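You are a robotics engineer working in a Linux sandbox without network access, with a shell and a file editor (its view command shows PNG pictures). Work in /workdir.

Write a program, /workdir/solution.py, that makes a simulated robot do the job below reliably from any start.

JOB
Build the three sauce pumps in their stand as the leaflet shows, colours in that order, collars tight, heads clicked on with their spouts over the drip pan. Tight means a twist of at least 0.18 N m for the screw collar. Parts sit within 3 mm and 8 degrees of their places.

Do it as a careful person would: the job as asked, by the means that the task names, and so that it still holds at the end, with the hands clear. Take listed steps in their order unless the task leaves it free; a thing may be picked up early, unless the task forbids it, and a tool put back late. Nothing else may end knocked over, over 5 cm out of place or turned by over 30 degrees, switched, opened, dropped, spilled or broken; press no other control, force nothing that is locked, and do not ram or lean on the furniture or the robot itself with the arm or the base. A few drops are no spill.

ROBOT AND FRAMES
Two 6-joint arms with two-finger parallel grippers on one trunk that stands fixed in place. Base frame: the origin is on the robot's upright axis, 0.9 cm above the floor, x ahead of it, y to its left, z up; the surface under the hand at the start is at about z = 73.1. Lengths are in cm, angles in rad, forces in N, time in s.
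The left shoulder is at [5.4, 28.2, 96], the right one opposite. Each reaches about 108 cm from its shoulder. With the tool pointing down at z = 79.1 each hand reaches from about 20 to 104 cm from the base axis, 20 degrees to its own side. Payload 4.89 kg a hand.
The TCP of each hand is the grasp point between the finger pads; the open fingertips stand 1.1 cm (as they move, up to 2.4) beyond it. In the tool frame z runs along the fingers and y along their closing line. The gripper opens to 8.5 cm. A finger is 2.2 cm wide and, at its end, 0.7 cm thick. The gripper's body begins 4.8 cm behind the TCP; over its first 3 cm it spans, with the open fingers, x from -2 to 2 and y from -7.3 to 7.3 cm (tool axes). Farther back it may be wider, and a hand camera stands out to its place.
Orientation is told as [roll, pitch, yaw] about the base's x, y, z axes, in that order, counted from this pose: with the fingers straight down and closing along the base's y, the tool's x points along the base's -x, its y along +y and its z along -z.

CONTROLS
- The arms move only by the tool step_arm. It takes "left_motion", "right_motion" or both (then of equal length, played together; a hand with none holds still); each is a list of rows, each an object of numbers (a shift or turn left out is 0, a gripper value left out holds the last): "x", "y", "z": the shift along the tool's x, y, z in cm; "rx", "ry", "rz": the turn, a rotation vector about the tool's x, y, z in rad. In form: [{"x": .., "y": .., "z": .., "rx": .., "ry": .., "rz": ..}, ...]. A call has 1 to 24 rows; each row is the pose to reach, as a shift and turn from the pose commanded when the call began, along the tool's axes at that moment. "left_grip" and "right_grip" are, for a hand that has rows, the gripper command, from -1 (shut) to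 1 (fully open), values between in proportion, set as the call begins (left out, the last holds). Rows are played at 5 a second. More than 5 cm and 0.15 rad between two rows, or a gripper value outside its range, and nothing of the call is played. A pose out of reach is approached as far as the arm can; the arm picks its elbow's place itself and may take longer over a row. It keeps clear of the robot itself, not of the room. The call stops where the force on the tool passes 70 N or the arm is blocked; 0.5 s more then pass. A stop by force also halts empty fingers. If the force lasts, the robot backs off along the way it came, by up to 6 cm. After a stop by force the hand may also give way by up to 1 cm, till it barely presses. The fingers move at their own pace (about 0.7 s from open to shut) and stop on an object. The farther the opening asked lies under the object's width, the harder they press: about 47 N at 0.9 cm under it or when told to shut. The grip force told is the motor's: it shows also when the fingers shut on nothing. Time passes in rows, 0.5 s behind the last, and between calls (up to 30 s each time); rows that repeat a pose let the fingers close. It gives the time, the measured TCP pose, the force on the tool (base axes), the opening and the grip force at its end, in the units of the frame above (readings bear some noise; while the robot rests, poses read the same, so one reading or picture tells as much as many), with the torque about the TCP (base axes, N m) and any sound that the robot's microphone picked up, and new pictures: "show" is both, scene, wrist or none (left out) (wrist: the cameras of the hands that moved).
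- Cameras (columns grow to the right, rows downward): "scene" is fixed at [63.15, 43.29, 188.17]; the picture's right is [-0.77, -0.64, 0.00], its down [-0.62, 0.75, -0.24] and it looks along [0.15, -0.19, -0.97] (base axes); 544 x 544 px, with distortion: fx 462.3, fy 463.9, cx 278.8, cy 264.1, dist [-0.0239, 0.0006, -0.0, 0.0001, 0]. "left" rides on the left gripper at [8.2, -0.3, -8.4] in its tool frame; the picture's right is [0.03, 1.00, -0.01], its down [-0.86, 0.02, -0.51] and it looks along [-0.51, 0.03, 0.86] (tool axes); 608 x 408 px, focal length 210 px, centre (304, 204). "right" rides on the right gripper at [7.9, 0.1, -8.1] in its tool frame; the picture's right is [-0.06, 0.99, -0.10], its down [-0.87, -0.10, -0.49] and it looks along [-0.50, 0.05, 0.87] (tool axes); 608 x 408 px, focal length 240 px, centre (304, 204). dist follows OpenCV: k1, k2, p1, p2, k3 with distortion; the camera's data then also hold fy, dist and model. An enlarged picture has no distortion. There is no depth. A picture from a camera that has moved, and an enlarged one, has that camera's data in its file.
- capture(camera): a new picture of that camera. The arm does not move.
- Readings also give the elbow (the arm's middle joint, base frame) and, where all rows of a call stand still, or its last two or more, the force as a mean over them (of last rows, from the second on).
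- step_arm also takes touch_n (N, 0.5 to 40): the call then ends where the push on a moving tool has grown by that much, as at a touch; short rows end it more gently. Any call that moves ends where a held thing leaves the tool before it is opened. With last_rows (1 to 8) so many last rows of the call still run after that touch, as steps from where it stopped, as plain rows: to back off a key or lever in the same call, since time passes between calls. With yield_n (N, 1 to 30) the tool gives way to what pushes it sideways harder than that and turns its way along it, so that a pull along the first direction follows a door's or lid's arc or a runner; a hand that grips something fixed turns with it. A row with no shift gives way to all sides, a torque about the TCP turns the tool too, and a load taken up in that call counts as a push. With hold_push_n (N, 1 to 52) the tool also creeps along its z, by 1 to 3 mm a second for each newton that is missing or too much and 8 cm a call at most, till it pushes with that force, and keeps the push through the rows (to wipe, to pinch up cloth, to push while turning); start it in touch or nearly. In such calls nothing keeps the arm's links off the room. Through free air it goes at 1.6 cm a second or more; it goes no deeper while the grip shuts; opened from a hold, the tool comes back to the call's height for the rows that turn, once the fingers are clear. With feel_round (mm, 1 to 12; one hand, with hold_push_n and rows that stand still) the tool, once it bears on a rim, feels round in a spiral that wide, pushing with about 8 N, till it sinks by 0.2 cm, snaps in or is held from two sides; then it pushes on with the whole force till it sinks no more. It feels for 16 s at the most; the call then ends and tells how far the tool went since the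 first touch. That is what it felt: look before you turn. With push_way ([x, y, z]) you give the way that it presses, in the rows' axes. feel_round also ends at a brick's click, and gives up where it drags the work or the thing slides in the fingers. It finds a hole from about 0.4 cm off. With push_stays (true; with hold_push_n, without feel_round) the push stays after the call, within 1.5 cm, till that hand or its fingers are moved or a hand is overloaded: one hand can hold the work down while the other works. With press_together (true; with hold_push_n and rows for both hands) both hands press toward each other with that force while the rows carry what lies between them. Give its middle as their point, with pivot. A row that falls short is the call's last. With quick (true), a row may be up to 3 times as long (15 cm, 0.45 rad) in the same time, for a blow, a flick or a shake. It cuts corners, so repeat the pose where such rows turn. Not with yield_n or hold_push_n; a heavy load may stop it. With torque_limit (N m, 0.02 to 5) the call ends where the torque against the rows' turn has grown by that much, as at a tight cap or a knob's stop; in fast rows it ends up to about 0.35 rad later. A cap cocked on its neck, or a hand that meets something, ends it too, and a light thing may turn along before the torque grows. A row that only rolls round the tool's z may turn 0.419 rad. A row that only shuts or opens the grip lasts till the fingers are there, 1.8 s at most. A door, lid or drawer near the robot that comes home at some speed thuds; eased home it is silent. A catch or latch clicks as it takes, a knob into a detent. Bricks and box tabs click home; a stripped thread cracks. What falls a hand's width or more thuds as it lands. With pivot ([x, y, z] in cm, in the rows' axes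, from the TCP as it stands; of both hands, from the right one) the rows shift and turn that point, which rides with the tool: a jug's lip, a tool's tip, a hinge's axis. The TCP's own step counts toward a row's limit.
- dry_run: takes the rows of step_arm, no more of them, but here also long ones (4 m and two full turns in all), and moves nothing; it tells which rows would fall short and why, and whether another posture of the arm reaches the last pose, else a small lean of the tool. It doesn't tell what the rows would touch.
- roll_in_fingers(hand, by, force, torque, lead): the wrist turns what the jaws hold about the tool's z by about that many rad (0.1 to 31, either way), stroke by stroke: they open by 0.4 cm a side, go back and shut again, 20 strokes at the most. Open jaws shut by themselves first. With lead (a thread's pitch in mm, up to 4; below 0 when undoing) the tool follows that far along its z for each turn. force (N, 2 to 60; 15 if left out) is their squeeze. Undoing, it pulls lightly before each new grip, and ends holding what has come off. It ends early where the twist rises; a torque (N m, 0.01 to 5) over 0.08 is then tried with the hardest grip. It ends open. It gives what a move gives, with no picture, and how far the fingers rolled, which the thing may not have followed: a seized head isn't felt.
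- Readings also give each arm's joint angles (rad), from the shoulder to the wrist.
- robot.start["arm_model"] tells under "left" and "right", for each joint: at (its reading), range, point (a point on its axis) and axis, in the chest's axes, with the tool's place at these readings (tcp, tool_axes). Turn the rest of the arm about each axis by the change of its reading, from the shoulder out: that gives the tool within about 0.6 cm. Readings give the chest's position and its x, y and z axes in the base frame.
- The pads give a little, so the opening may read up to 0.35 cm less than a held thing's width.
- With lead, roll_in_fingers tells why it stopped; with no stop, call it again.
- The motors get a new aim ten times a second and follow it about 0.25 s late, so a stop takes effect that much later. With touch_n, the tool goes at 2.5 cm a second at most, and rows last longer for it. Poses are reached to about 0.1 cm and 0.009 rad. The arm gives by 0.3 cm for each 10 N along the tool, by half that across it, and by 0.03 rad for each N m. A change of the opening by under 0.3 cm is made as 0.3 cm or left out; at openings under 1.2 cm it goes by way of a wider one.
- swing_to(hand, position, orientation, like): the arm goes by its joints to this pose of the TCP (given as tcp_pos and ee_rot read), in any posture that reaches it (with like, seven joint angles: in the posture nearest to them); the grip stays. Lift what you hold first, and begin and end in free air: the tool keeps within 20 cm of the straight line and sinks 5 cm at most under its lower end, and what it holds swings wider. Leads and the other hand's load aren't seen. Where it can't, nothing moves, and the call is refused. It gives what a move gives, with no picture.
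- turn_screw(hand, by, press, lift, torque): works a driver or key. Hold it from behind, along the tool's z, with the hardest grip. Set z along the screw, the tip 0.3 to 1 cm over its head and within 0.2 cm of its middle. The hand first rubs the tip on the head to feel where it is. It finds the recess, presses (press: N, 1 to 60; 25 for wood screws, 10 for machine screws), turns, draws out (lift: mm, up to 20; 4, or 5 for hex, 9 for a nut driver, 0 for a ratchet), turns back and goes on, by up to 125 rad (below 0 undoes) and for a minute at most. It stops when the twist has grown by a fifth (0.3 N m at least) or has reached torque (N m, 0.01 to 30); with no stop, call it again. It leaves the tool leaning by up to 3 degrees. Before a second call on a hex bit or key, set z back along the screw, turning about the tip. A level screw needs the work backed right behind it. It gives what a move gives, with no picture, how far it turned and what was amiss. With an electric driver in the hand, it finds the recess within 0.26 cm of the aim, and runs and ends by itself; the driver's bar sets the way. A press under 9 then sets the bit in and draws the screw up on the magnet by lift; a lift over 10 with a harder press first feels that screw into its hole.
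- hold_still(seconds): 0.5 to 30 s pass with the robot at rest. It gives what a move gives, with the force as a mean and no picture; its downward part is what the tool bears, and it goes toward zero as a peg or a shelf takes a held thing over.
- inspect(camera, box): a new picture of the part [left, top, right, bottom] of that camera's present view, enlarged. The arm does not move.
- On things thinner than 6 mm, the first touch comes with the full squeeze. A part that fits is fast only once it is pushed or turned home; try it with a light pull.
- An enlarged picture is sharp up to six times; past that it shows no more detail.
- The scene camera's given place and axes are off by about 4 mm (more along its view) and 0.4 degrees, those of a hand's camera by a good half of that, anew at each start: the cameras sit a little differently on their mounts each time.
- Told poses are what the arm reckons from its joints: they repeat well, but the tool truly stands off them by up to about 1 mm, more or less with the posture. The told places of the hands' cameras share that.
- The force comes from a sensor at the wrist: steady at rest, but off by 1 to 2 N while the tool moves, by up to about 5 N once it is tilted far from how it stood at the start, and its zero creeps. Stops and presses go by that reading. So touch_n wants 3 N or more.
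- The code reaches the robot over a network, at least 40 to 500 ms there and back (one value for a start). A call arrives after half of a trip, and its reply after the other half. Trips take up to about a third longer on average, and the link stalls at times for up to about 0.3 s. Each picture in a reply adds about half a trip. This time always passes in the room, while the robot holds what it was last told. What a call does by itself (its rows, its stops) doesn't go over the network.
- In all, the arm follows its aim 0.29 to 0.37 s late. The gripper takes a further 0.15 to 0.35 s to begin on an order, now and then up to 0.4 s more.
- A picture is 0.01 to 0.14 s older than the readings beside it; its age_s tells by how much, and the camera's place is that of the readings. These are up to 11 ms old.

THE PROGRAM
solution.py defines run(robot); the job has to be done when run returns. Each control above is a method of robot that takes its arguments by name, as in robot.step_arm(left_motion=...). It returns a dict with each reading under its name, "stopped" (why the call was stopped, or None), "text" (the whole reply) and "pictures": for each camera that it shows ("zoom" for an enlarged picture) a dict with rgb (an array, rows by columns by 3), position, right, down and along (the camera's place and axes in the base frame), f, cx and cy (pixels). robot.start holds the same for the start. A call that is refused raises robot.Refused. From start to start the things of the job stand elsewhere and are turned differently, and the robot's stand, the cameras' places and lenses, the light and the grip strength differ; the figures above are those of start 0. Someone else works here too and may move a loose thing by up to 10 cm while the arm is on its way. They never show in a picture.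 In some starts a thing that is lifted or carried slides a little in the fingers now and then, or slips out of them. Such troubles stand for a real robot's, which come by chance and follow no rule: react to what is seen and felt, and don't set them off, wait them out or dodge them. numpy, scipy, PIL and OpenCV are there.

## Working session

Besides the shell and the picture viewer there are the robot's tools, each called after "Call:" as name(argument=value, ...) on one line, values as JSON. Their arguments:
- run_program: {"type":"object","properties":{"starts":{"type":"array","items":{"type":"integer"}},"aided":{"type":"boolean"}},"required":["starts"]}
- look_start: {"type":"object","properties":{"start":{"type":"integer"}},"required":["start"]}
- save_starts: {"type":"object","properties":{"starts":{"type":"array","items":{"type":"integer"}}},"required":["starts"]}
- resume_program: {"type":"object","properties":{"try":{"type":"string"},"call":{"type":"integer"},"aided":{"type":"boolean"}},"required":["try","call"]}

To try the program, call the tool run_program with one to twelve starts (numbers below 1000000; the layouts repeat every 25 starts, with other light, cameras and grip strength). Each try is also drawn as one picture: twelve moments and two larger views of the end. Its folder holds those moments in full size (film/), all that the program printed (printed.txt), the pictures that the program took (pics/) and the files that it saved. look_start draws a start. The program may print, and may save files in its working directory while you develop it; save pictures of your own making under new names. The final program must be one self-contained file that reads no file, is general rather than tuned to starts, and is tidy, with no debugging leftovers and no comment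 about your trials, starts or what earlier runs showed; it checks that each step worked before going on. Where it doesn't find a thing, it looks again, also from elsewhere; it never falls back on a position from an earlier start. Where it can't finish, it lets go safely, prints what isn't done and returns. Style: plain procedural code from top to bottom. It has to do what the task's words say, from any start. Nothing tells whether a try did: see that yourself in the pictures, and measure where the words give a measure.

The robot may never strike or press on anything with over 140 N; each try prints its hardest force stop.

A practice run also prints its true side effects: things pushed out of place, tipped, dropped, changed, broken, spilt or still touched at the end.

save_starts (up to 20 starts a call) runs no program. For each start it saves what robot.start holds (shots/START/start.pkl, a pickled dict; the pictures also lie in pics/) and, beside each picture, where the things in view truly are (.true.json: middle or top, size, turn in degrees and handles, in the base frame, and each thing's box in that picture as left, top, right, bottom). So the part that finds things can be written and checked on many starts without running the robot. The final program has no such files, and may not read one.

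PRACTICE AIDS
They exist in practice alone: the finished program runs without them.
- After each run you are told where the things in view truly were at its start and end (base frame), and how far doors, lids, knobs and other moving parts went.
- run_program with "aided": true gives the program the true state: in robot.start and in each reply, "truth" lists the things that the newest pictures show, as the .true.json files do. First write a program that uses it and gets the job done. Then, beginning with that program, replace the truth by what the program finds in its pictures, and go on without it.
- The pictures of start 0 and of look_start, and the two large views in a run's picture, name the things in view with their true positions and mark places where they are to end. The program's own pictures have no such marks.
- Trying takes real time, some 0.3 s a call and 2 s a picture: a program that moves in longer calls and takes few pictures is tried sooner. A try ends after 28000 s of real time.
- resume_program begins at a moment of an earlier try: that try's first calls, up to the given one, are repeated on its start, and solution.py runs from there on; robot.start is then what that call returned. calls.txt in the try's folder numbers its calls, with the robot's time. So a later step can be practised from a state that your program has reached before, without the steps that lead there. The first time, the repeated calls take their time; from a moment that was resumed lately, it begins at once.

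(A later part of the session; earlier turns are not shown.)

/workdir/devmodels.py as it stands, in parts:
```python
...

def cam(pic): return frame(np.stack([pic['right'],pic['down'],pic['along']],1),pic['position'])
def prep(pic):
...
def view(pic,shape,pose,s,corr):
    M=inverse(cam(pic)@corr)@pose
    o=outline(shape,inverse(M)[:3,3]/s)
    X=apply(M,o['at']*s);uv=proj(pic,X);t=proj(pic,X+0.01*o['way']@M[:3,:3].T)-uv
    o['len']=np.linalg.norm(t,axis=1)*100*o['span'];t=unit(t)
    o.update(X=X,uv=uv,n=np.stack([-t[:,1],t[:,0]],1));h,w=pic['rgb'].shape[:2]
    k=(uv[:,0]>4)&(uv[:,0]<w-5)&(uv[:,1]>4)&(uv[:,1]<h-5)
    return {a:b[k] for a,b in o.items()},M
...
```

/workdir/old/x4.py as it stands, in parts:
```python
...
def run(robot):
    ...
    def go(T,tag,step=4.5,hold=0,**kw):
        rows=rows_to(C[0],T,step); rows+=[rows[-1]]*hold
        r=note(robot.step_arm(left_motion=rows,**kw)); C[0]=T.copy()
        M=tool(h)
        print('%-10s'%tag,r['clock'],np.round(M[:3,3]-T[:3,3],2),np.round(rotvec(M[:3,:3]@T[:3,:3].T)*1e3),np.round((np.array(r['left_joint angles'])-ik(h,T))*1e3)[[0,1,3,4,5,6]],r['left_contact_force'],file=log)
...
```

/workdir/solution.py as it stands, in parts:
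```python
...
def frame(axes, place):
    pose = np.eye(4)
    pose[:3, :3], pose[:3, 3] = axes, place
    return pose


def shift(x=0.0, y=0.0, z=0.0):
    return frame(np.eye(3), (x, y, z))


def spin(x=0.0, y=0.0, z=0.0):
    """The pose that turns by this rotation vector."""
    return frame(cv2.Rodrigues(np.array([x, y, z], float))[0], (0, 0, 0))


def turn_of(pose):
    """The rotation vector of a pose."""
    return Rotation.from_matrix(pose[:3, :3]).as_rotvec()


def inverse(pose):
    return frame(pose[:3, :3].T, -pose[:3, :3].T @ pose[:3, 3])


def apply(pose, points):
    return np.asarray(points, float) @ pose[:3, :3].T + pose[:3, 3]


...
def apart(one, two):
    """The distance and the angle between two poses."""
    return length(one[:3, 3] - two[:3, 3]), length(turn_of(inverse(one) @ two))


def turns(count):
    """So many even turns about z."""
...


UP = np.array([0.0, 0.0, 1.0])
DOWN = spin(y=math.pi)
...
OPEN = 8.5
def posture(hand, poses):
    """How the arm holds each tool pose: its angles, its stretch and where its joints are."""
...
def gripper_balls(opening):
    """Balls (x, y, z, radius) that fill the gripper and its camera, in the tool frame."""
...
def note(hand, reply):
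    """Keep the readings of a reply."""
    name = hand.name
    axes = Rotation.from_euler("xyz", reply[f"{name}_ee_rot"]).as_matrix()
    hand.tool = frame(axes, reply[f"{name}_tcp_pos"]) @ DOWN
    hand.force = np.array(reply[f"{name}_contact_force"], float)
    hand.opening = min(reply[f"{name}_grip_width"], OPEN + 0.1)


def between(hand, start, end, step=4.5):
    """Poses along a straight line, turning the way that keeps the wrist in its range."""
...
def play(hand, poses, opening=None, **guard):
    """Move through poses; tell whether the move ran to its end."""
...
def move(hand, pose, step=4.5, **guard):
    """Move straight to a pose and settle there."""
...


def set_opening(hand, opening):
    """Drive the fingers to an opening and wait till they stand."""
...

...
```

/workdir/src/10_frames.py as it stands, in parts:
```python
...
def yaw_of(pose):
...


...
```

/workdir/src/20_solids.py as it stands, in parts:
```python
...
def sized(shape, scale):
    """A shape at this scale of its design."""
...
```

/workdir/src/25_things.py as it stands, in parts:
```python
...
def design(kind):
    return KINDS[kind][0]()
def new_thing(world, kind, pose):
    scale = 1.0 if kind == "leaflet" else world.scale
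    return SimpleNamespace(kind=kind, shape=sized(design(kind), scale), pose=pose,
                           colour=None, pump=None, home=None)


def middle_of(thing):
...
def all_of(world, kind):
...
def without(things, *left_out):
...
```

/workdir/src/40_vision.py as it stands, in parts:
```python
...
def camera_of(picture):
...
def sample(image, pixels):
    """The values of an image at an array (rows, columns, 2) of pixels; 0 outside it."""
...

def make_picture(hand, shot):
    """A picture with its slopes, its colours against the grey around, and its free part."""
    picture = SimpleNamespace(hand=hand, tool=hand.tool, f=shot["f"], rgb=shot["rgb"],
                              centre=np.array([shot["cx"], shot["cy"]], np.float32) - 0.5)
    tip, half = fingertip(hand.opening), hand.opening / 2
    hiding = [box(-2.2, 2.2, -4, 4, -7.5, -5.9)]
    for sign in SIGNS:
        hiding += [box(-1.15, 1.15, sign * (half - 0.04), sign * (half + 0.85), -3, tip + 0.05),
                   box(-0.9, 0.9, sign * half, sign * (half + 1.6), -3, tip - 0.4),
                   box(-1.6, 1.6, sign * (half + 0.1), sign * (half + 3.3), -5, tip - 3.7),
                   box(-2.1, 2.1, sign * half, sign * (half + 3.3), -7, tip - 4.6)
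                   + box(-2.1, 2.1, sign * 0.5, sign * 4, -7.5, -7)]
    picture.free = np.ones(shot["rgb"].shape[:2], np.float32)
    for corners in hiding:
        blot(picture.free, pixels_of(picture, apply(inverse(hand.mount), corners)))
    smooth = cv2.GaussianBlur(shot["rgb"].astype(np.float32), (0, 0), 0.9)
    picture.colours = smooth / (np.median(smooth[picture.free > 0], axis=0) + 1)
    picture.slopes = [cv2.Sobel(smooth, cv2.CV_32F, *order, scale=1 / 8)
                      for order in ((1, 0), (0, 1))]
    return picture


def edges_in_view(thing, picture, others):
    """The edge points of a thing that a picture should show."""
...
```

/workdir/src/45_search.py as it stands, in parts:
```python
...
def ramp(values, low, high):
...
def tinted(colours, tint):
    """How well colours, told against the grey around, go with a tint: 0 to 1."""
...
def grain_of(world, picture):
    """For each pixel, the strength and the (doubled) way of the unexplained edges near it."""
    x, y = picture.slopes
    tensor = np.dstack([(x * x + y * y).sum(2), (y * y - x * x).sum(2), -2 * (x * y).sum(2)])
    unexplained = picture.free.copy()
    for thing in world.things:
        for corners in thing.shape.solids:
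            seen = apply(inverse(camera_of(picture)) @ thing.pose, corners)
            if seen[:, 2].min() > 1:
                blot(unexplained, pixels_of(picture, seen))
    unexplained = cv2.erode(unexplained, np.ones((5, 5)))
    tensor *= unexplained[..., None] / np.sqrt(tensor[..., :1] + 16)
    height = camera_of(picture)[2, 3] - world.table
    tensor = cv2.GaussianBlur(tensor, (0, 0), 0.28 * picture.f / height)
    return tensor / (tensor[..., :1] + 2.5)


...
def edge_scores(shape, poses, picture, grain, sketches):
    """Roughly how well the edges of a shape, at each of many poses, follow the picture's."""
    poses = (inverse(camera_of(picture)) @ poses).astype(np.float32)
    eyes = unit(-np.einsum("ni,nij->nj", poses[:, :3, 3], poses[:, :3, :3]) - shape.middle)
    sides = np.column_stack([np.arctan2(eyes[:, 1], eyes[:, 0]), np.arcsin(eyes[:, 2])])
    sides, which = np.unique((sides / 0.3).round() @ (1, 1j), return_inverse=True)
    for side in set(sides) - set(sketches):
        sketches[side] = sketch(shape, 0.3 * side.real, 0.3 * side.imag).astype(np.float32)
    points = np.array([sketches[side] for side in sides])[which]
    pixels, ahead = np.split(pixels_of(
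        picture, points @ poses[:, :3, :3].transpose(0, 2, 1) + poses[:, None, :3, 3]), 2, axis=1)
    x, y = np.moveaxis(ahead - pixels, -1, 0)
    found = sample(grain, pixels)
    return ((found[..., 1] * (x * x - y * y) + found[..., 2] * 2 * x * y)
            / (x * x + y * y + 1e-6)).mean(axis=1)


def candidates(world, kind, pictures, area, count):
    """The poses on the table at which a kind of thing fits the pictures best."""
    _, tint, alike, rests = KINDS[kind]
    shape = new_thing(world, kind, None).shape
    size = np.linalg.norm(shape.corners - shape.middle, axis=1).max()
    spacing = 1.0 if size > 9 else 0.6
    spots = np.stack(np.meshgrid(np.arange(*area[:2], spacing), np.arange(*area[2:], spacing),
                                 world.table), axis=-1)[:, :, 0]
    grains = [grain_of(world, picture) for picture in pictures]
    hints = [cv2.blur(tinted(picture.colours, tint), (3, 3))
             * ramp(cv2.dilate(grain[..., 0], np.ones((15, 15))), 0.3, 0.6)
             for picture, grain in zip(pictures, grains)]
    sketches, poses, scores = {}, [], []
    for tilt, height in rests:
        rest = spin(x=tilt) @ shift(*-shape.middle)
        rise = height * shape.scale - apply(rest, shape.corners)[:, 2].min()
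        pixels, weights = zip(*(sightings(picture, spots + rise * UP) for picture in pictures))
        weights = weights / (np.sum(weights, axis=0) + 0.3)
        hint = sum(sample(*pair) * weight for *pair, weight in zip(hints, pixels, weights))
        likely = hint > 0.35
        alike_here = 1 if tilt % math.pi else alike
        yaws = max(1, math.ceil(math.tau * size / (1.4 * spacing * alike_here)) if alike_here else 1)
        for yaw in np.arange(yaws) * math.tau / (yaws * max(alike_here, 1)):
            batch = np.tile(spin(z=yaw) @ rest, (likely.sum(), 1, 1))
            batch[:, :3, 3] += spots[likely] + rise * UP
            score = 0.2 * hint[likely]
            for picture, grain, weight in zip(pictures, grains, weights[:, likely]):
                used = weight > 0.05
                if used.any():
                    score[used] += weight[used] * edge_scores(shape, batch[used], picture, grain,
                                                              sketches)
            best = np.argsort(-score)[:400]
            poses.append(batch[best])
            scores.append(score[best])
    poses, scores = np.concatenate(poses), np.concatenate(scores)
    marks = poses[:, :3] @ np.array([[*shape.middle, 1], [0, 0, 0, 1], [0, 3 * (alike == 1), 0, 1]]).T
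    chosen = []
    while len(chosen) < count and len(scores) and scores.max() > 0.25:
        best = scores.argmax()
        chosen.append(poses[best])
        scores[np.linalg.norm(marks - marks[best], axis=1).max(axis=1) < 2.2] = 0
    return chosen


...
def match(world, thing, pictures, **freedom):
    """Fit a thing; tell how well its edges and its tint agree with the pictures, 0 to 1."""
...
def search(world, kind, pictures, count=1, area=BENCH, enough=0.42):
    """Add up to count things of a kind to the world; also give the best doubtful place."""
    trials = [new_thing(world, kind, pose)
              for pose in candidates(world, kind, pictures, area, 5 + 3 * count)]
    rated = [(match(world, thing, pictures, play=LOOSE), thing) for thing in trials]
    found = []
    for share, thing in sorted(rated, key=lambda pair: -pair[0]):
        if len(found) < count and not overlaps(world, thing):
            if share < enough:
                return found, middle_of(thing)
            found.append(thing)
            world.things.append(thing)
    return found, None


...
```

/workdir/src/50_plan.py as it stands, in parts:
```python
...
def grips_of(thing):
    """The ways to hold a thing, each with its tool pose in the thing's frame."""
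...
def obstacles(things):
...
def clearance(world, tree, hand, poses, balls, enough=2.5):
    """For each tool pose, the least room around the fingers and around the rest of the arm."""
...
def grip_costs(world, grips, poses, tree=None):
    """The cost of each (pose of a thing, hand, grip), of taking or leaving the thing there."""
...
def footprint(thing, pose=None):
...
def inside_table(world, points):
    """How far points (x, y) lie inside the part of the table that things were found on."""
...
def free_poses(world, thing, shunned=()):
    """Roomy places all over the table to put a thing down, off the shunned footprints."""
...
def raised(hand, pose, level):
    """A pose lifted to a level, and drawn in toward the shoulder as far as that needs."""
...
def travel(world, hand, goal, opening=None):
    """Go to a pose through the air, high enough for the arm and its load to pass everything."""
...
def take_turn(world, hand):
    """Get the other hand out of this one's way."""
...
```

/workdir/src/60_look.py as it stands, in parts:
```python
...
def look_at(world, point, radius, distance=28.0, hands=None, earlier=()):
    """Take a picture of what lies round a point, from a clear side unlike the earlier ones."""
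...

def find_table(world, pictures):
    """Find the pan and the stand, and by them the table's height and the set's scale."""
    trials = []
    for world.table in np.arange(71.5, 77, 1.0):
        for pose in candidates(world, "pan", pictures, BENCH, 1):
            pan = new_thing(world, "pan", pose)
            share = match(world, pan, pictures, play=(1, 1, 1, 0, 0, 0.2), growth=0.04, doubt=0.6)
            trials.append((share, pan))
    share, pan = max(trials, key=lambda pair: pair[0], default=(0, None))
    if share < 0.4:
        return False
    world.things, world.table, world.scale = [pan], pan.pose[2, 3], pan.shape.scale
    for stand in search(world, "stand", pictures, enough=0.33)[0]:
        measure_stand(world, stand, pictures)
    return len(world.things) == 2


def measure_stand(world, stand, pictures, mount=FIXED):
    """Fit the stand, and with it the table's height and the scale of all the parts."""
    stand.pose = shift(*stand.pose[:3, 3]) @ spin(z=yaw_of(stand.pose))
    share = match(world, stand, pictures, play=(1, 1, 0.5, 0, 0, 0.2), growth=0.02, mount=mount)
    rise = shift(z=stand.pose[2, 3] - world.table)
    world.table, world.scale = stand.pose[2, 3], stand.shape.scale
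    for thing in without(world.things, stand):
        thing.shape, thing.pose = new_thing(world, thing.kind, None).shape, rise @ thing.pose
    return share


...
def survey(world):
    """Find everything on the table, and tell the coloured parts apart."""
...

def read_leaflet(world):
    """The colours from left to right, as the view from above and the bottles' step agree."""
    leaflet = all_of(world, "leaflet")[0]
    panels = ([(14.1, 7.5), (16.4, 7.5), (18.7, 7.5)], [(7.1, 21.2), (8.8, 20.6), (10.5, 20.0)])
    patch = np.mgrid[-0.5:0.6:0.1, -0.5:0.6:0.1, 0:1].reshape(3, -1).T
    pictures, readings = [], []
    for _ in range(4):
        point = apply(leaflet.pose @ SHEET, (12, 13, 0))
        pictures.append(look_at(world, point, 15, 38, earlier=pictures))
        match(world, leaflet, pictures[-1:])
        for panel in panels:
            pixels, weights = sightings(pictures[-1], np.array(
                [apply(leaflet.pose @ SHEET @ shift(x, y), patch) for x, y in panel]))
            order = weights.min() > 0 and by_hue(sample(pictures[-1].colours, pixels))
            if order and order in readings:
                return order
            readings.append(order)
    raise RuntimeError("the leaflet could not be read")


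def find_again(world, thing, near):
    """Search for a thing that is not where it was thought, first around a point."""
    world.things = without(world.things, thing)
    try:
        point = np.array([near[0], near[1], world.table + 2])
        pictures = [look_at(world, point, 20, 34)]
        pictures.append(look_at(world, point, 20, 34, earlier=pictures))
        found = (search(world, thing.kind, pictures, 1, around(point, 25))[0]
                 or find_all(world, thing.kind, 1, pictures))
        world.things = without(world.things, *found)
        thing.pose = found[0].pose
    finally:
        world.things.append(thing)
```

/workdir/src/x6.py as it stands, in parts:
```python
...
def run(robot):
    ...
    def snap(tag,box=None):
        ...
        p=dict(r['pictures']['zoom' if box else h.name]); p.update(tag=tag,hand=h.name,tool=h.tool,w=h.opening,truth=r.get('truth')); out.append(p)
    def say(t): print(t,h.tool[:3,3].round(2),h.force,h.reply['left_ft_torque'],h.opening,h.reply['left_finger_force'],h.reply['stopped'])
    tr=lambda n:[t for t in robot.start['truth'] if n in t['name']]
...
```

View /workdir/tmp/a.png

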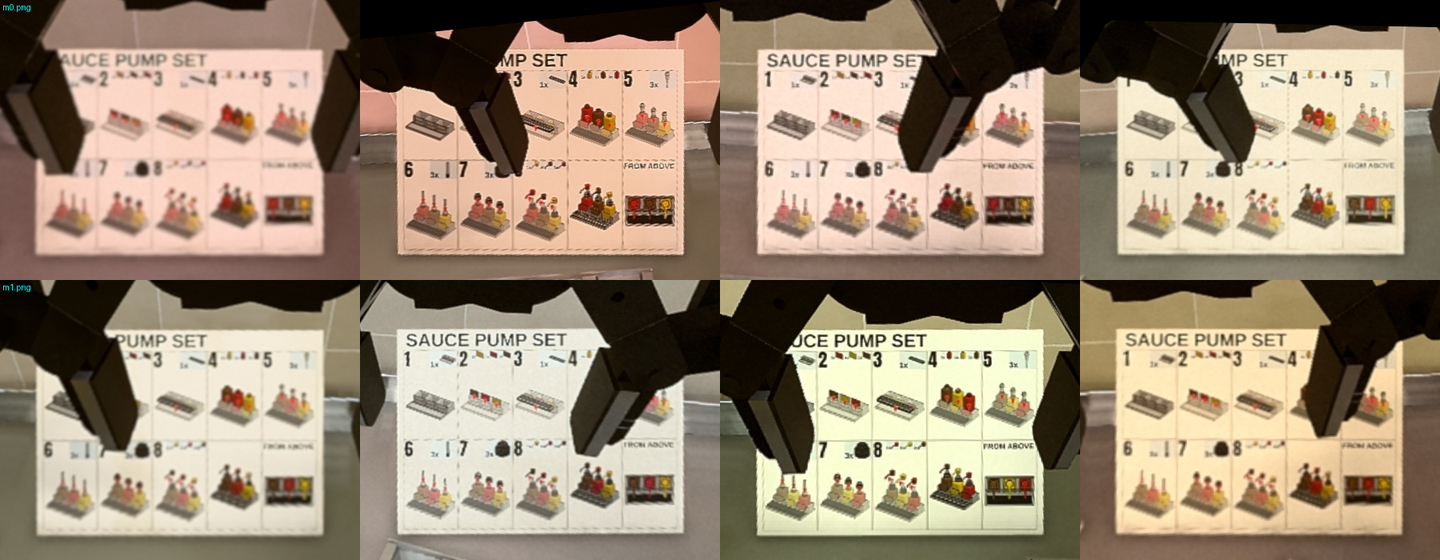

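```bash
cd /workdir && python3 - <<'EOF'
s=open('src/45_search.py').read()
s=s.replace("    return tensor / (tensor[..., :1] + 2.5)\n",'''    return np.dstack([tensor / (tensor[..., :1] + 2.5), unexplained])


def hint_of(world, picture, grain, tint):
    """For each pixel: is it of this tint and near an edge, and does it stand out of the table?"""
    per_cm = picture.f / (camera_of(picture)[2, 3] - world.table)
    narrow, wide = (2 * round(radius * per_cm) + 1 for radius in (0.4, 2.0))
    spot, ground = (cv2.medianBlur(picture.rgb, size) + np.float32(20) for size in (narrow, wide))
    fitting = (cv2.blur(tinted(picture.colours, tint), (3, 3)) * grain[..., 3]
               * ramp(cv2.dilate(grain[..., 0], np.ones((wide, wide))), 0.3, 0.6))
    standing_out = ramp(np.abs(spot / ground - 1).max(axis=2), 0.03, 0.2)
    return np.dstack([fitting, fitting * standing_out, grain[..., 3]])
''')
s=s.replace('''    return ((found[..., 1] * (x * x - y * y) + found[..., 2] * 2 * x * y)
            / (x * x + y * y + 1e-6)).mean(axis=1)''','''    agreeing = (found[..., 1] * (x * x - y * y) + found[..., 2] * 2 * x * y) / (x * x + y * y + 1e-6)
    return np.array([(agreeing * found[..., 3]).mean(axis=1), found[..., 3].mean(axis=1)])''').replace('''Roughly how well the edges of a shape, at each of many poses, follow the picture's.''','''For many poses of a shape: the share of its edges that is found, and that is in view.''')
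a=s.index("    hints = [cv2.blur"); b=s.index("    sketches, poses")
s=s[:a]+"    hints = [hint_of(world, *pair, tint) for pair in zip(pictures, grains)]\n"+s[b:]
s=s.replace('''        hint = sum(sample(*pair) * weight for *pair, weight in zip(hints, pixels, weights))
        likely = hint > 0.35
''','''        hint = sum(sample(*pair) * share[..., None] for *pair, share in zip(hints, pixels, weights))
        hint /= hint[..., 2:] + 0.1
        likely = hint[..., 0] > 0.35
''').replace('''            score = 0.2 * hint[likely]
''','''            shares = np.zeros((2, len(batch)))
''').replace('''                    score[used] += weight[used] * edge_scores(shape, batch[used], picture, grain,
                                                              sketches)
''','''                    shares[:, used] += weight[used] * edge_scores(shape, batch[used], picture,
                                                                  grain, sketches)
            score = shares[0] / (shares[1] + 0.15) + 0.25 * (size < 9) * hint[likely, 1]
''').replace("scores.max() > 0.25","scores.max() > 0.2")
s=s.replace('''5 + 3 * count)]
    rated = [(match(world, thing, pictures, play=LOOSE), thing) for thing in trials]''','''12 + 3 * count)]
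    own_size = {"growth": 0.1, "doubt": 1.5} if kind == "leaflet" else {}
    rated = [(match(world, thing, pictures, play=LOOSE, **own_size), thing) for thing in trials]''')
open('src/45_search.py','w').write(s)
s=open('src/25_things.py').read()
s=s.replace('''    scale = 1.0 if kind == "leaflet" else world.scale
''','').replace("sized(design(kind), scale)","sized(design(kind), world.scale)")
open('src/25_things.py','w').write(s)
s=open('src/60_look.py').read()
s=s.replace("for thing in without(world.things, stand):","for thing in without(world.things, stand, *all_of(world, \"leaflet\")):")
open('src/60_look.py','w').write(s)
EOF
export OMP_NUM_THREADS=1 OPENBLAS_NUM_THREADS=1; python3 t2.py 0 1 2 3 4 5 > tmp/o1 2>&1 & python3 t2.py 6 7 8 9 10 11 > tmp/o2 2>&1; wait; cat tmp/o1 tmp/o2 | sed 's/(0\.[0-3])//g' | sed -E 's/ (plu|hea.|col|bot.) [0-9]+(\([0-9.]+\))?//g'
```

```text
0 53s dz -0.06 ds -0.006 pan 68 sta 55 lea 59 rac 59 plaY 67 plaR 56 plaB 53 blo 43 bar 71 bar 61 bar 57
1 51s dz 0.28 ds -0.009 pan 80 sta 60 lea 68 rac 71 plaY 68 plaR 67 plaB 58 blo 51 bar 66(0.4) bar 66 bar 62(0.4)
2 50s dz 0.04 ds -0.004 pan 71 sta 56 lea 60 rac 64 plaY 71 plaR 58 plaB 52(0.4) blo 44 bar 73 bar 67 bar 60
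3 54s dz -0.07 ds -0.002 pan 81 sta 54 lea 58 rac 64 plaY 64 plaR 54 plaB 50 blo 47 bar 68 bar 68 bar 57
   MISSING barrel [117.4  52.9  75. ] [[60.7, 57.8, 74.5], [71.0, 59.2, 74.5], [74.7, 56.0, 74.5]]
4 54s dz 0.19 ds -0.005 pan 73 sta 59 lea 56 rac 62 plaY 65 plaR 50 plaB 50 blo 42 bar 65 bar 64
5 56s dz 0.26 ds -0.007 pan 72 sta 61 lea 62 rac 61 plaR 66 plaY 71 plaB 53 blo 51 bar 68 bar 68 bar 61(0.4)
6 52s dz 0.26 ds -0.008 pan 81 sta 58 lea 61 rac 59 plaY 65 plaR 56 plaB 46 blo 45 bar 68 bar 64 bar 58
   MISSING barrel [108.1  43.3  76.2] [[96.8, 53.9, 76.1], [90.6, 63.7, 75.9], [106.1, 47.2, 75.9]]
7 51s dz -0.01 ds -0.009 pan 67 sta 50 lea 64 rac 58 plaR 62 plaY 62 plaB 50 blo 48 bar 63 bar 59
   MISSING barrel [88.1 54.1 75.9] [[75.4, 40.1, 75.5], [84.0, 56.1, 75.5], [61.9, 49.4, 75.5]]
8 51s dz 0.03 ds -0.006 pan 70 sta 52 lea 61 rac 65 plaY 65 plaR 64 plaB 56 blo 47 bar 71 bar 68
   MISSING barrel [104.5  21.1  76. ] [[107.1, 52.9, 75.8], [74.3, 68.3, 75.5], [88.1, 36.6, 75.5]]
9 54s dz 0.25 ds -0.009 pan 73 sta 55 lea 64 rac 65 plaY 69 plaR 61 plaB 50 blo 43 bar 71 bar 67
10 53s dz 0.22 ds -0.009 pan 67 sta 56 lea 67 rac 62 plaY 69 plaR 57 plaB 44 blo 41 bar 63 bar 62 bar 52(0.5)
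11 55s dz -0.15 ds -0.002 pan 81 sta 59 lea 64 rac 60 plaY 68 plaR 56 plaB 48 blo 41 bar 64 bar 63 bar 58
```

```bash
cd /workdir && cat > src/70_carry.py <<'EOF'


# ----------------------------------------------------------------------------
# Picking up and putting down
# ----------------------------------------------------------------------------

EXTRA_MOVE = 4.0


def alike_poses(thing, pose):
    return pose @ turns(KINDS[thing.kind][2] or 24)


def cheapest(costs):
    return np.unravel_index(costs.argmin(), costs.shape)


def plan_move(world, thing, goals, goal_costs=0.0):
    """The hand and grip that bring a thing to a goal, or to a stop from which that can be done."""
    grips = grips_of(thing)
    tree = obstacles(without(world.things, thing))
    take = grip_costs(world, grips, [thing.pose], tree)
    leave = grip_costs(world, grips, goals, tree) + np.reshape(goal_costs, (-1, 1, 1))
    poses, onward = goals, leave
    if np.isfinite(take.min()) and (take + leave).min() > take.min() + leave.min() + EXTRA_MOVE:
        stops, stop_costs = free_poses(world, thing)
        at_stops = grip_costs(world, grips, stops, tree)
        for _ in range(2):
            beyond = (at_stops + onward.min(axis=0)).min(axis=(1, 2)) + stop_costs + EXTRA_MOVE
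            onward = np.concatenate([leave, at_stops + beyond[:, None, None]])
        poses = np.concatenate([goals, stops])
    if not np.isfinite((take + onward).min()):
        return None
    pose, hand, grip = cheapest(take + onward)
    return SimpleNamespace(hand=world.hands[hand], grip=grips[grip], goal=poses[pose],
                           final=pose < len(goals))


def settle(world, thing, pictures):
    """Bring the known pose of a standing thing up to date; tell whether it is still there."""
    before = thing.pose
    if match(world, thing, pictures, play=LOOSE if thing.kind in LEANING else ON_TABLE) > 0.36:
        return True
    thing.pose = before
    return False


LEANING = ("plate", "plunger", "barrel")


def pick(world, hand, thing, grip):
    """Look at a thing once more and lift it; tell whether the hand has it."""
    take_turn(world, hand)
    above = thing.pose @ grip.pose @ shift(z=-APPROACH)
    room = clearance(world, obstacles(world.things), hand, above[None], gripper_balls(OPEN))
    travel(world, hand, above, OPEN if np.min(room) > 0.5 else grip.opening)
    if not settle(world, thing, [snap(hand, apply(thing.pose, thing.shape.corners * 1.2))]):
        return False
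    tool = thing.pose @ grip.pose
    set_opening(hand, grip.opening)
    if not play(hand, between(hand, hand.aim, tool @ shift(z=-4)) + [tool] * 2, touch_n=6):
        move(hand, above)
        return False
    set_opening(hand, grip.width - 1.5)
    if abs(hand.opening - grip.width + 0.1) > 0.3 or hand.opening < 0.03:
        set_opening(hand, max(grip.opening, hand.opening + 1))
        move(hand, above)
        return False
    hand.load, hand.grip, hand.hold = thing, grip, inverse(hand.tool) @ thing.pose
    move(hand, shift(z=4) @ tool, 1.0)
    return True


def has_load(hand):
    return hand.load is not None and hand.opening > 0.6 * hand.grip.width - 0.08


def release(hand):
    """Open the fingers and draw back from what they held."""
    hand.load.pose = hand.tool @ hand.hold
    set_opening(hand, hand.grip.opening)
    hand.load = None
    move(hand, hand.aim @ shift(z=-APPROACH), 1.5)


def hover(world, hand, goal, height, beneath=()):
    """Hold the load over a goal and see how it sits in the fingers; give the picture."""
    load = hand.load
    travel(world, hand, raised(hand, shift(z=height) @ goal @ inverse(hand.hold), 0))
    if not has_load(hand):
        raise RuntimeError(f"the {load.kind} slipped out of the fingers")
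    load.pose = hand.tool @ hand.hold
    picture = snap(hand, np.concatenate([apply(load.pose, load.shape.corners), *beneath]))
    fit(load, [picture], play=IN_FINGERS, doubt=0.25, pivot=hand.tool)
    hand.hold = inverse(hand.tool) @ load.pose
    return picture


def put_down(world, hand, goal):
    """Set the load down on the table."""
    hover(world, hand, goal, 4)
    tool = goal @ inverse(hand.hold)
    move(hand, shift(z=0.6) @ tool, 0.5, touch_n=6)
    move(hand, shift(z=-0.05) @ tool, 0.15, touch_n=6)
    release(hand)
EOF
cat > src/80_job.py <<'EOF'


# ----------------------------------------------------------------------------
# The job
# ----------------------------------------------------------------------------

# The leaflet's steps: each kind's place in the stand (y, z) and how deep it goes in to get there.
STEPS = {"plate": (-0.06, 2.7, 1.5), "pan": (-4.46, 0.5, 1.05), "bottle": (3.55, 0.5, 4.5),
         "barrel": (3.55, 2.05, 9.55), "plunger": (3.55, 9.0, 4.0), "collar": (3.55, 10.1, 6.0),
         "head": (3.55, 15.0, 1.5)}


def place_of(world, kind, pump):
    y, z, _ = STEPS[kind]
    return all_of(world, "stand")[0].pose @ shift(*np.multiply((POCKETS[pump], y, z), world.scale))


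def building_site(world):
    """Where the stand should be, so that the fewest parts need to be moved twice."""
    stand = all_of(world, "stand")[0]
    others = without(world.things, stand)
    prints = [footprint(thing) for thing in others]
    takers = [np.isfinite(grip_costs(world, grips_of(thing), [thing.pose])[0]).any(axis=1)
              if thing.kind in STEPS else np.ones(2, bool) for thing in others]
    prices = np.array([{"plate": 30, "plunger": 30, "pan": 1.5}.get(thing.kind, 1)
                       if thing.kind in STEPS else 100 for thing in others])
    half = stand.shape.corners[:, :2].max(axis=0)
    tops = np.array([shift(x * world.scale, y * world.scale, z) @ DOWN
                     for x in POCKETS for y, z in ((3.55, 27), (-4, 14))])
    sites = [stand.pose] + [shift(x, y, world.table) @ spin(z=sign * math.pi / 2) for sign in SIGNS
                            for x in range(60, 92, 2) for y in range(-16, 40, 2)]
    costs = []
    for site in sites:
        builders = np.array([posture(hand, site @ tops).stretch.max() < 79.5 for hand in world.hands])
        room = np.array([(np.abs((points - site[:2, 3]) @ site[:2, :2]) - half).max(axis=1).min()
                         for points in prints])
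        margin = inside_table(world, apply(site, stand.shape.corners)[:, :2]).min()
        twice = np.maximum(ramp(room, 4, 2.5), ~(takers & builders).any(axis=1))
        costs.append(prices @ twice + 50 * (margin < -1) + ramp(margin, 5, -1)
                     + 0.1 * apart(site, stand.pose)[1] + 2 * (site is not stand.pose))
    return sites[np.argmin(costs)]


def shift_thing(world, thing, goals, goal_costs=0.0):
    for _ in range(4):
        plan = plan_move(world, thing, goals, goal_costs)
        if not plan:
            raise RuntimeError(f"the {thing.kind} can't be reached")
        if not pick(world, plan.hand, thing, plan.grip):
            find_again(world, thing, middle_of(thing))
        elif plan.final:
            return plan
        else:
            put_down(world, plan.hand, plan.goal)
    raise RuntimeError(f"the {thing.kind} could not be picked up")


def set_stand(world):
    """Clear a site that the arms reach, set the stand there and measure it with each hand."""
    stand = all_of(world, "stand")[0]
    site = building_site(world)
    if site is not stand.pose:
        ground = footprint(stand, site)
        for thing in without(world.things, stand):
            if cKDTree(ground).query(footprint(thing))[0].min() < 2.5:
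                plan = shift_thing(world, thing, *free_poses(world, thing, [ground]))
                put_down(world, plan.hand, plan.goal)
        put_down(world, shift_thing(world, stand, site[None]).hand, site)
    for hand in world.hands:
        pictures = []
        for distance in (34, 24, 30, 22):
            pictures.append(look_at(world, middle_of(stand) + 3 * UP, 12, distance, [hand], pictures))
        if measure_stand(world, stand, pictures, (0.02, 0.02, 0.02, 0.006, 0.006, 0.006)) < 0.3:
            raise RuntimeError("the stand is not where it was put")


def new_world(robot):
    hands = []
    for name, side in (("left", 1), ("right", -1)):
        hand = SimpleNamespace(robot=robot, name=name, side=side, load=None)
        note(hand, robot.start)
        shot = robot.capture(camera=name)["pictures"][name]
        axes = Rotation.from_matrix(np.transpose([shot["right"], shot["down"], shot["along"]]))
        hand.aim = hand.tool
        hand.mount = inverse(hand.tool) @ frame(axes.as_matrix(), shot["position"])
        hand.lens = make_picture(hand, shot)
        hands.append(hand)
    return SimpleNamespace(hands=hands, things=[], table=None, scale=0.96, border=None)


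def prepare(world):
    survey(world)
    world.border = ConvexHull(np.concatenate([footprint(thing) for thing in world.things])).equations
    world.order = read_leaflet(world)
    set_stand(world)
EOF
cat > src/z_log.py <<'EOF'

# ---- development harness: logging, overlays, checkpoints (never part of the final file) ----
import pickle, time, os, traceback
np.set_printoptions(suppress=True, linewidth=200, precision=2)
_D = SimpleNamespace(calls=0, clock=0, log=None, world=None, n=0, raw=[], depth=0)
def LOG(*a):
    print('%d@%.0f' % (_D.calls, _D.clock), *a, file=_D.log, flush=True)
def _p(T):
    return '%s t%.0f y%.0f' % (T[:3, 3].round(2), math.degrees(math.acos(min(1, abs(T[2, 2])))), math.degrees(yaw_of(T)))
def _nm(t): return getattr(t, 'kind', 'pads') + ((getattr(t, 'colour', None) or '')[:1].upper())
class _Robot:
    def __init__(s, r): s.r = r; s.start = r.start; s.Refused = r.Refused
    def __getattr__(s, n):
        def call(**k):
            r = getattr(s.r, n)(**k); _D.calls += 1; _D.clock = r.get('clock', _D.clock); _D.last = r
            if n not in ('capture', 'inspect'):
                ex = [l for l in r['text'].split('\n') if not l.startswith(('left_', 'right_', 'chest', 'clock', 'left joints', 'right joints'))]
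                h = k.get('hand') or ('left' if 'left_motion' in k else 'right')
                g = {a: b for a, b in k.items() if not a.endswith(('_motion', '_grip'))}
                if ex or r['stopped'] or set(g) - {'touch_n'}: LOG('   ~', g, r[h + '_tcp_pos'], 'F', r[h + '_contact_force'], 'M', r[h + '_ft_torque'], 'w', r[h + '_grip_width'], ' | '.join(ex))
            return r
        return call
def _wrap(name, after=None, before=None):
    f = globals().get(name)
    if not f: return
    def g(*a, **k):
        b = before(*a, **k) if before else None
        t0 = time.process_time(); r = f(*a, **k); _D.dt = time.process_time() - t0
        if after: after(r, b, *a, **k)
        return r
    globals()[name] = g
def _pic(r, b, hand, shot):
    r.call = _D.calls
    _D.raw.append(dict(call=_D.calls, hand=hand.name, tool=hand.tool, w=hand.opening, mount=hand.mount, **{k: shot[k] for k in ('f', 'cx', 'cy')}))
def _fit(r, b, thing, pictures, others=(), **k):
    if _D.depth: return
    d = apply(thing.pose, thing.shape.middle) - apply(b, thing.shape.middle)
    if k.get('pivot') is not None: d = d @ k['pivot'][:3, :3]
    LOG('  fit', _nm(thing), '%.2f' % r, 'd', d.round(2), '%.1fdeg' % math.degrees(apart(b, thing.pose)[1]), _p(thing.pose))
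    _D.raw.append(dict(fit=_nm(thing), calls=[p.call for p in pictures], pose=thing.pose, before=b, scale=thing.shape.scale, mount=pictures[0].hand.mount, share=r, held=k.get('pivot') is not None, others=[(o.kind, o.pose) for o in others if o is not thing]))
    pic = pictures[-1]
    if not hasattr(pic, 'drawn'): pic.drawn = (255 * (pic.rgb / 255.) ** .75).astype(np.uint8)
    v = edges_in_view(thing, pic, others)
    for (x, y), rim in zip(v.pixels, v.rim): cv2.circle(pic.drawn, (int(x * 16), int(y * 16)), 12, (0, 255, 0) if rim else (0, 160, 255), -1, cv2.LINE_AA, 4)
    cv2.imwrite('o%03d.jpg' % pic.call, pic.drawn[..., ::-1], [cv2.IMWRITE_JPEG_QUALITY, 80])
def _in(*a, **k): _D.depth += 1
def _searched(r, b, world, kind, pictures, *a, **k):
    s = [(_p(t.pose), round(match(world, t, pictures, play=FIXED, doubt=.03), 2)) for t in r[0]]; _D.depth -= 1
    LOG('search', kind, '%.0fs' % _D.dt, *s, '' if r[1] is None else ('doubt', r[1]))
def _table(r, b, world, *a): _D.depth -= 1; LOG('table', r, world.table, world.scale)
def _plan(r, b, world, thing, *a, **k):
    LOG('PLAN', _nm(thing), '%.0fs' % _D.dt, _p(thing.pose), *((r.hand.name, 'w%.1f' % r.grip.width, 'take', _p(thing.pose @ r.grip.pose), 'leave', _p(r.goal @ r.grip.pose), '' if r.final else 'VIA') if r else ['NONE']))
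def CHECK(world, tag):
    strip = lambda o, bad: {k: v for k, v in vars(o).items() if k not in bad}
    pickle.dump(dict(calls=_D.calls, world=strip(world, ('hands', 'things')), hands=[strip(h, ('robot', 'lens', 'reply')) for h in world.hands],
                     things=[dict(strip(t, ('shape',)), scale=t.shape.scale) for t in world.things]), open('c%03d.pkl' % _D.calls, 'wb'))
    LOG('== checkpoint', tag)
def RESTORE(robot, path):
    c = pickle.load(open(path, 'rb')); _D.calls = c['calls']; world = new_world(robot); vars(world).update(c['world'])
    for h, d in zip(world.hands, c['hands']): vars(h).update(d)
    for d in c['things']: world.things.append(SimpleNamespace(shape=sized(design(d['kind']), d.pop('scale')), **d))
    return world
_wrap('make_picture', _pic); _wrap('fit', _fit, lambda t, *a, **k: t.pose); _wrap('search', _searched, _in); _wrap('find_table', _table, _in); _wrap('plan_move', _plan)
_wrap('read_leaflet', lambda r, b, w: LOG('order', r)); _wrap('building_site', lambda r, b, w: LOG('site', _p(r)))
_wrap('measure_stand', lambda r, b, w, s, P, *a: LOG('stand', round(r, 2), 'table %.2f scale %.4f' % (w.table, w.scale), (P[0].hand.mount @ inverse(b))[:3, 3], turn_of(P[0].hand.mount @ inverse(b)) * 1e3), lambda w, s, P, *a: P[0].hand.mount)
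_wrap('pick', lambda r, b, w, h, t, g: LOG('picked', r, 'w %.2f/%.2f' % (h.opening, g.width), 'F', h.force))
_wrap('find_again', lambda r, b, w, t, *a: LOG('found again', _nm(t), _p(t.pose)), lambda w, t, *a: LOG('FIND AGAIN', _nm(t)))
_wrap('new_world', lambda r, b, *a: setattr(_D, 'world', r))
_run = run
def run(robot):
    _D.log = open('log.txt', 'w')
    try: _run(_Robot(robot))
    except Exception: LOG(traceback.format_exc()); print(traceback.format_exc()[-400:])
    finally: pickle.dump(_D.raw, open('raw.pkl', 'wb')); LOG('cpu %.0f' % time.process_time())
EOF
cat > src/x7.py <<'EOF'

def run(robot):
    world=new_world(robot); prepare(world)
    h=world.hands[1]; move(h,h.aim); CHECK(world,'stand')
EOF
cat > build.sh <<'EOF'
#!/bin/sh
# ./build.sh final | ./build.sh [extra dev file]
cd /workdir
if [ "$1" = final ]; then cat src/[0-9]*.py > solution.py; else cat src/[0-9]*.py $1 src/z_log.py > solution.py; fi
python3 -m py_compile solution.py && wc -l solution.py
EOF
chmod +x build.sh; mv src/x5.py src/x6.py old/; ./build.sh src/x7.py
```

```text
1408 solution.py
```

Call:
run_program(starts=[1,4,8])

```text
start 1: the program ran to its end; ended at 123 s after 51 calls; force stops 0; side effects: none; picture: runs/010_start1/film.png
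truly, at the start (base frame, cm): pump stand middle [91.8, 26.1, 75.5], turned -90.0 degrees; pump bottle middle [88.6, 71.6, 78.5], turned -11.0 degrees; pump barrel middle [71.5, 77.1, 74.1], turned 67.0 degrees; pump plunger middle [83.0, 58.1, 77.2], turned 122.0 degrees; name plate middle [91.5, -8.4, 75.7], turned -107.0 degrees; pump bottle middle [63.2, 76.6, 78.5], turned 34.0 degrees; pump barrel middle [96.5, 51.1, 74.1], turned 18.0 degrees; pump plunger middle [80.1, 53.6, 77.2], turned -144.0 degrees; name plate middle [88.3, -7.3, 75.7], turned -107.0 degrees; pump bottle middle [77.4, 34.3, 78.5], turned -161.0 degrees; pump barrel middle [66.8, 57.3, 74.1], turned 20.0 degrees; pump plunger middle [77.3, 49.0, 77.2], turned -170.0 degrees; name plate middle [85.3, -5.3, 75.7], turned -107.0 degrees; drip pan middle [63.7, 30.3, 74.1], turned 100.0 degrees; screw collar middle [70.0, -14.3, 74.6], turned -81.0 degrees; pump head middle [91.9, 4.2, 74.4], turned -121.0 degrees
truly, at the end (base frame, cm): pump stand middle [80.0, 24.0, 75.5], turned -90.0 degrees; pump bottle middle [88.6, 71.6, 78.5], turned -11.0 degrees; pump barrel middle [71.5, 77.1, 74.1], turned 67.0 degrees; pump plunger middle [83.0, 58.1, 77.2], turned 122.0 degrees; name plate middle [91.5, -8.4, 75.7], turned -107.0 degrees; pump bottle middle [63.2, 76.6, 78.5], turned 34.0 degrees; pump barrel middle [96.5, 51.1, 74.1], turned 18.0 degrees; pump plunger middle [80.1, 53.6, 77.2], turned -144.0 degrees; name plate middle [88.3, -7.3, 75.7], turned -107.0 degrees; pump bottle middle [74.0, 64.1, 78.5], turned -121.0 degrees; pump barrel middle [66.8, 57.3, 74.1], turned 20.0 degrees; pump plunger middle [77.3, 49.0, 77.2], turned -170.0 degrees; name plate middle [85.3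, -5.3, 75.7], turned -107.0 degrees; drip pan middle [63.7, 30.3, 74.1], turned 100.0 degrees; screw collar middle [70.0, -14.3, 74.6], turned -81.0 degrees; pump head middle [91.9, 4.2, 74.4], turned -121.0 degrees
t(z=height) @ goal @ inverse(hand.hold), 0))
    ~~~~~~^^^^^^^^^^^^^^^^^^^^^^^^^^^^^^^^^^^^^^^^^^^^^^^^^^^^^^^^^^^^^^^^^^^^^^^^^^^
  File "solution.py", line 931, in travel
    raise RuntimeError(f"the {hand.name} arm was stopped: {hand.reply['stopped']}")
RuntimeError: the left arm was stopped: stopped in row 6 (left hand): the held thing left the tool; the commanded pose is now the measured one

start 4: the program ran to its end; ended at 355 s after 144 calls; force stops 0; side effects: none; picture: runs/010_start4/film.png
truly, at the start (base frame, cm): pump stand middle [83.1, 28.3, 76.0], turned 105.0 degrees; pump bottle middle [69.3, 71.6, 78.8], turned -87.0 degrees; pump barrel middle [60.7, 57.8, 74.5], turned -19.0 degrees; pump plunger middle [82.5, 58.6, 77.6], turned 175.0 degrees; name plate middle [88.5, -14.0, 76.1], turned -67.0 degrees; pump bottle middle [61.0, 39.6, 78.8], turned -90.0 degrees; pump barrel middle [71.0, 59.2, 74.5], turned 173.0 degrees; pump plunger middle [83.9, 53.6, 77.6], turned -12.0 degrees; name plate middle [91.1, -11.8, 76.1], turned -68.0 degrees; pump bottle middle [69.2, 45.8, 78.8], turned 38.0 degrees; pump barrel middle [74.7, 56.0, 74.5], turned 11.0 degrees; pump plunger middle [85.3, 48.6, 77.6], turned -148.0 degrees; name plate middle [85.4, -15.2, 76.1], turned -67.0 degrees; drip pan middle [66.6, 24.4, 74.5], turned -83.0 degrees; screw collar middle [84.9, 3.3, 75.1], turned -158.0 degrees; pump head middle [74.0, -15.1, 74.9], turned 125.0 degrees
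truly, at the end (base frame, cm): pump stand middle [83.1, 28.2, 76.0], turned 105.0 degrees; pump bottle middle [69.3, 71.6, 78.8], turned -87.0 degrees; pump barrel middle [60.7, 57.8, 74.5], turned -19.0 degrees; pump plunger middle [82.5, 58.6, 77.6], turned 175.0 degrees; name plate middle [88.5, -14.0, 76.1], turned -67.0 degrees; pump bottle middle [61.0, 39.6, 78.8], turned -90.0 degrees; pump barrel middle [71.0, 59.2, 74.5], turned 173.0 degrees; pump plunger middle [83.9, 53.6, 77.6], turned -12.0 degrees; name plate middle [91.1, -11.8, 76.1], turned -68.0 degrees; pump bottle middle [69.2, 45.8, 78.8], turned 38.0 degrees; pump barrel middle [74.7, 56.0, 74.5], turned 11.0 degrees; pump plunger middle [85.3, 48.6, 77.6], turned -148.0 degrees; name plate middle [85.4, -15.2, 76.1], turned -67.0 degrees; drip pan middle [66.6, 24.3, 74.5], turned -80.0 degrees; screw collar middle [90.0, -2.0, 75.1], turned 144.0 degrees; pump head middle [74.0, -15.1, 74.9], turned 125.0 degrees
ot))
         ~~~~^^^^^^^^^^^^^^^
  File "solution.py", line 1333, in run
    world=new_world(robot); prepare(world)
                            ~~~~~~~^^^^^^^
  File "solution.py", line 1330, in prepare
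    set_stand(world)
    ~~~~~~~~~^^^^^^^
  File "solution.py", line 1309, in set_stand
    raise RuntimeError("the stand is not where it was put")
RuntimeError: the stand is not where it was put

start 8: the program ran to its end; ended at 115 s after 44 calls; force stops 0; side effects: none; picture: runs/010_start8/film.png
truly, at the start (base frame, cm): pump stand middle [87.9, 16.5, 76.9], turned -94.0 degrees; pump bottle middle [66.4, 42.3, 79.7], turned -100.0 degrees; pump barrel middle [75.4, 40.1, 75.5], turned -12.0 degrees; pump plunger middle [90.2, 50.6, 78.5], turned 141.0 degrees; name plate middle [91.7, -18.5, 77.1], turned -104.0 degrees; pump bottle middle [69.8, 53.5, 79.7], turned -109.0 degrees; pump barrel middle [84.0, 56.1, 75.5], turned -119.0 degrees; pump plunger middle [87.5, 46.2, 78.5], turned -161.0 degrees; name plate middle [95.0, -18.8, 77.1], turned -104.0 degrees; pump bottle middle [64.2, -4.9, 79.7], turned -87.0 degrees; pump barrel middle [61.9, 49.4, 75.5], turned 101.0 degrees; pump plunger middle [84.8, 41.9, 78.5], turned -130.0 degrees; name plate middle [88.7, -17.2, 77.1], turned -104.0 degrees; drip pan middle [69.1, 15.5, 75.5], turned -65.0 degrees; screw collar middle [77.9, -7.9, 76.0], turned 133.0 degrees; pump head middle [81.9, -3.1, 75.8], turned 82.0 degrees
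truly, at the end (base frame, cm): pump stand middle [87.9, 16.5, 76.9], turned -94.0 degrees; pump bottle middle [66.4, 42.3, 79.7], turned -100.0 degrees; pump barrel middle [75.4, 40.1, 75.5], turned -12.0 degrees; pump plunger middle [90.2, 50.6, 78.5], turned 141.0 degrees; name plate middle [91.7, -18.5, 77.1], turned -104.0 degrees; pump bottle middle [69.8, 53.5, 79.7], turned -109.0 degrees; pump barrel middle [84.0, 56.1, 75.5], turned -119.0 degrees; pump plunger middle [87.5, 46.2, 78.5], turned -161.0 degrees; name plate middle [95.0, -18.8, 77.1], turned -104.0 degrees; pump bottle middle [64.2, -4.9, 79.7], turned -87.0 degrees; pump barrel middle [61.9, 49.4, 75.5], turned 101.0 degrees; pump plunger middle [84.8, 41.9, 78.5], turned -130.0 degrees; name plate middle [88.7, -17.2, 77.1], turned -104.0 degrees; drip pan middle [69.1, 15.5, 75.5], turned -65.0 degrees; screw collar middle [77.9, -7.9, 76.0], turned 133.0 degrees; pump head middle [81.9, -3.1, 75.8], turned 82.0 degrees
, in prepare
    world.order = read_leaflet(world)
                  ~~~~~~~~~~~~^^^^^^^
  File "solution.py", line 1362, in g
    t0 = time.process_time(); r = f(*a, **k); _D.dt = time.process_time() - t0
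                                  ~^^^^^^^^^
  File "solution.py", line 1115, in read_leaflet
    raise RuntimeError("the leaflet could not be read")
RuntimeError: the leaflet could not be read
```

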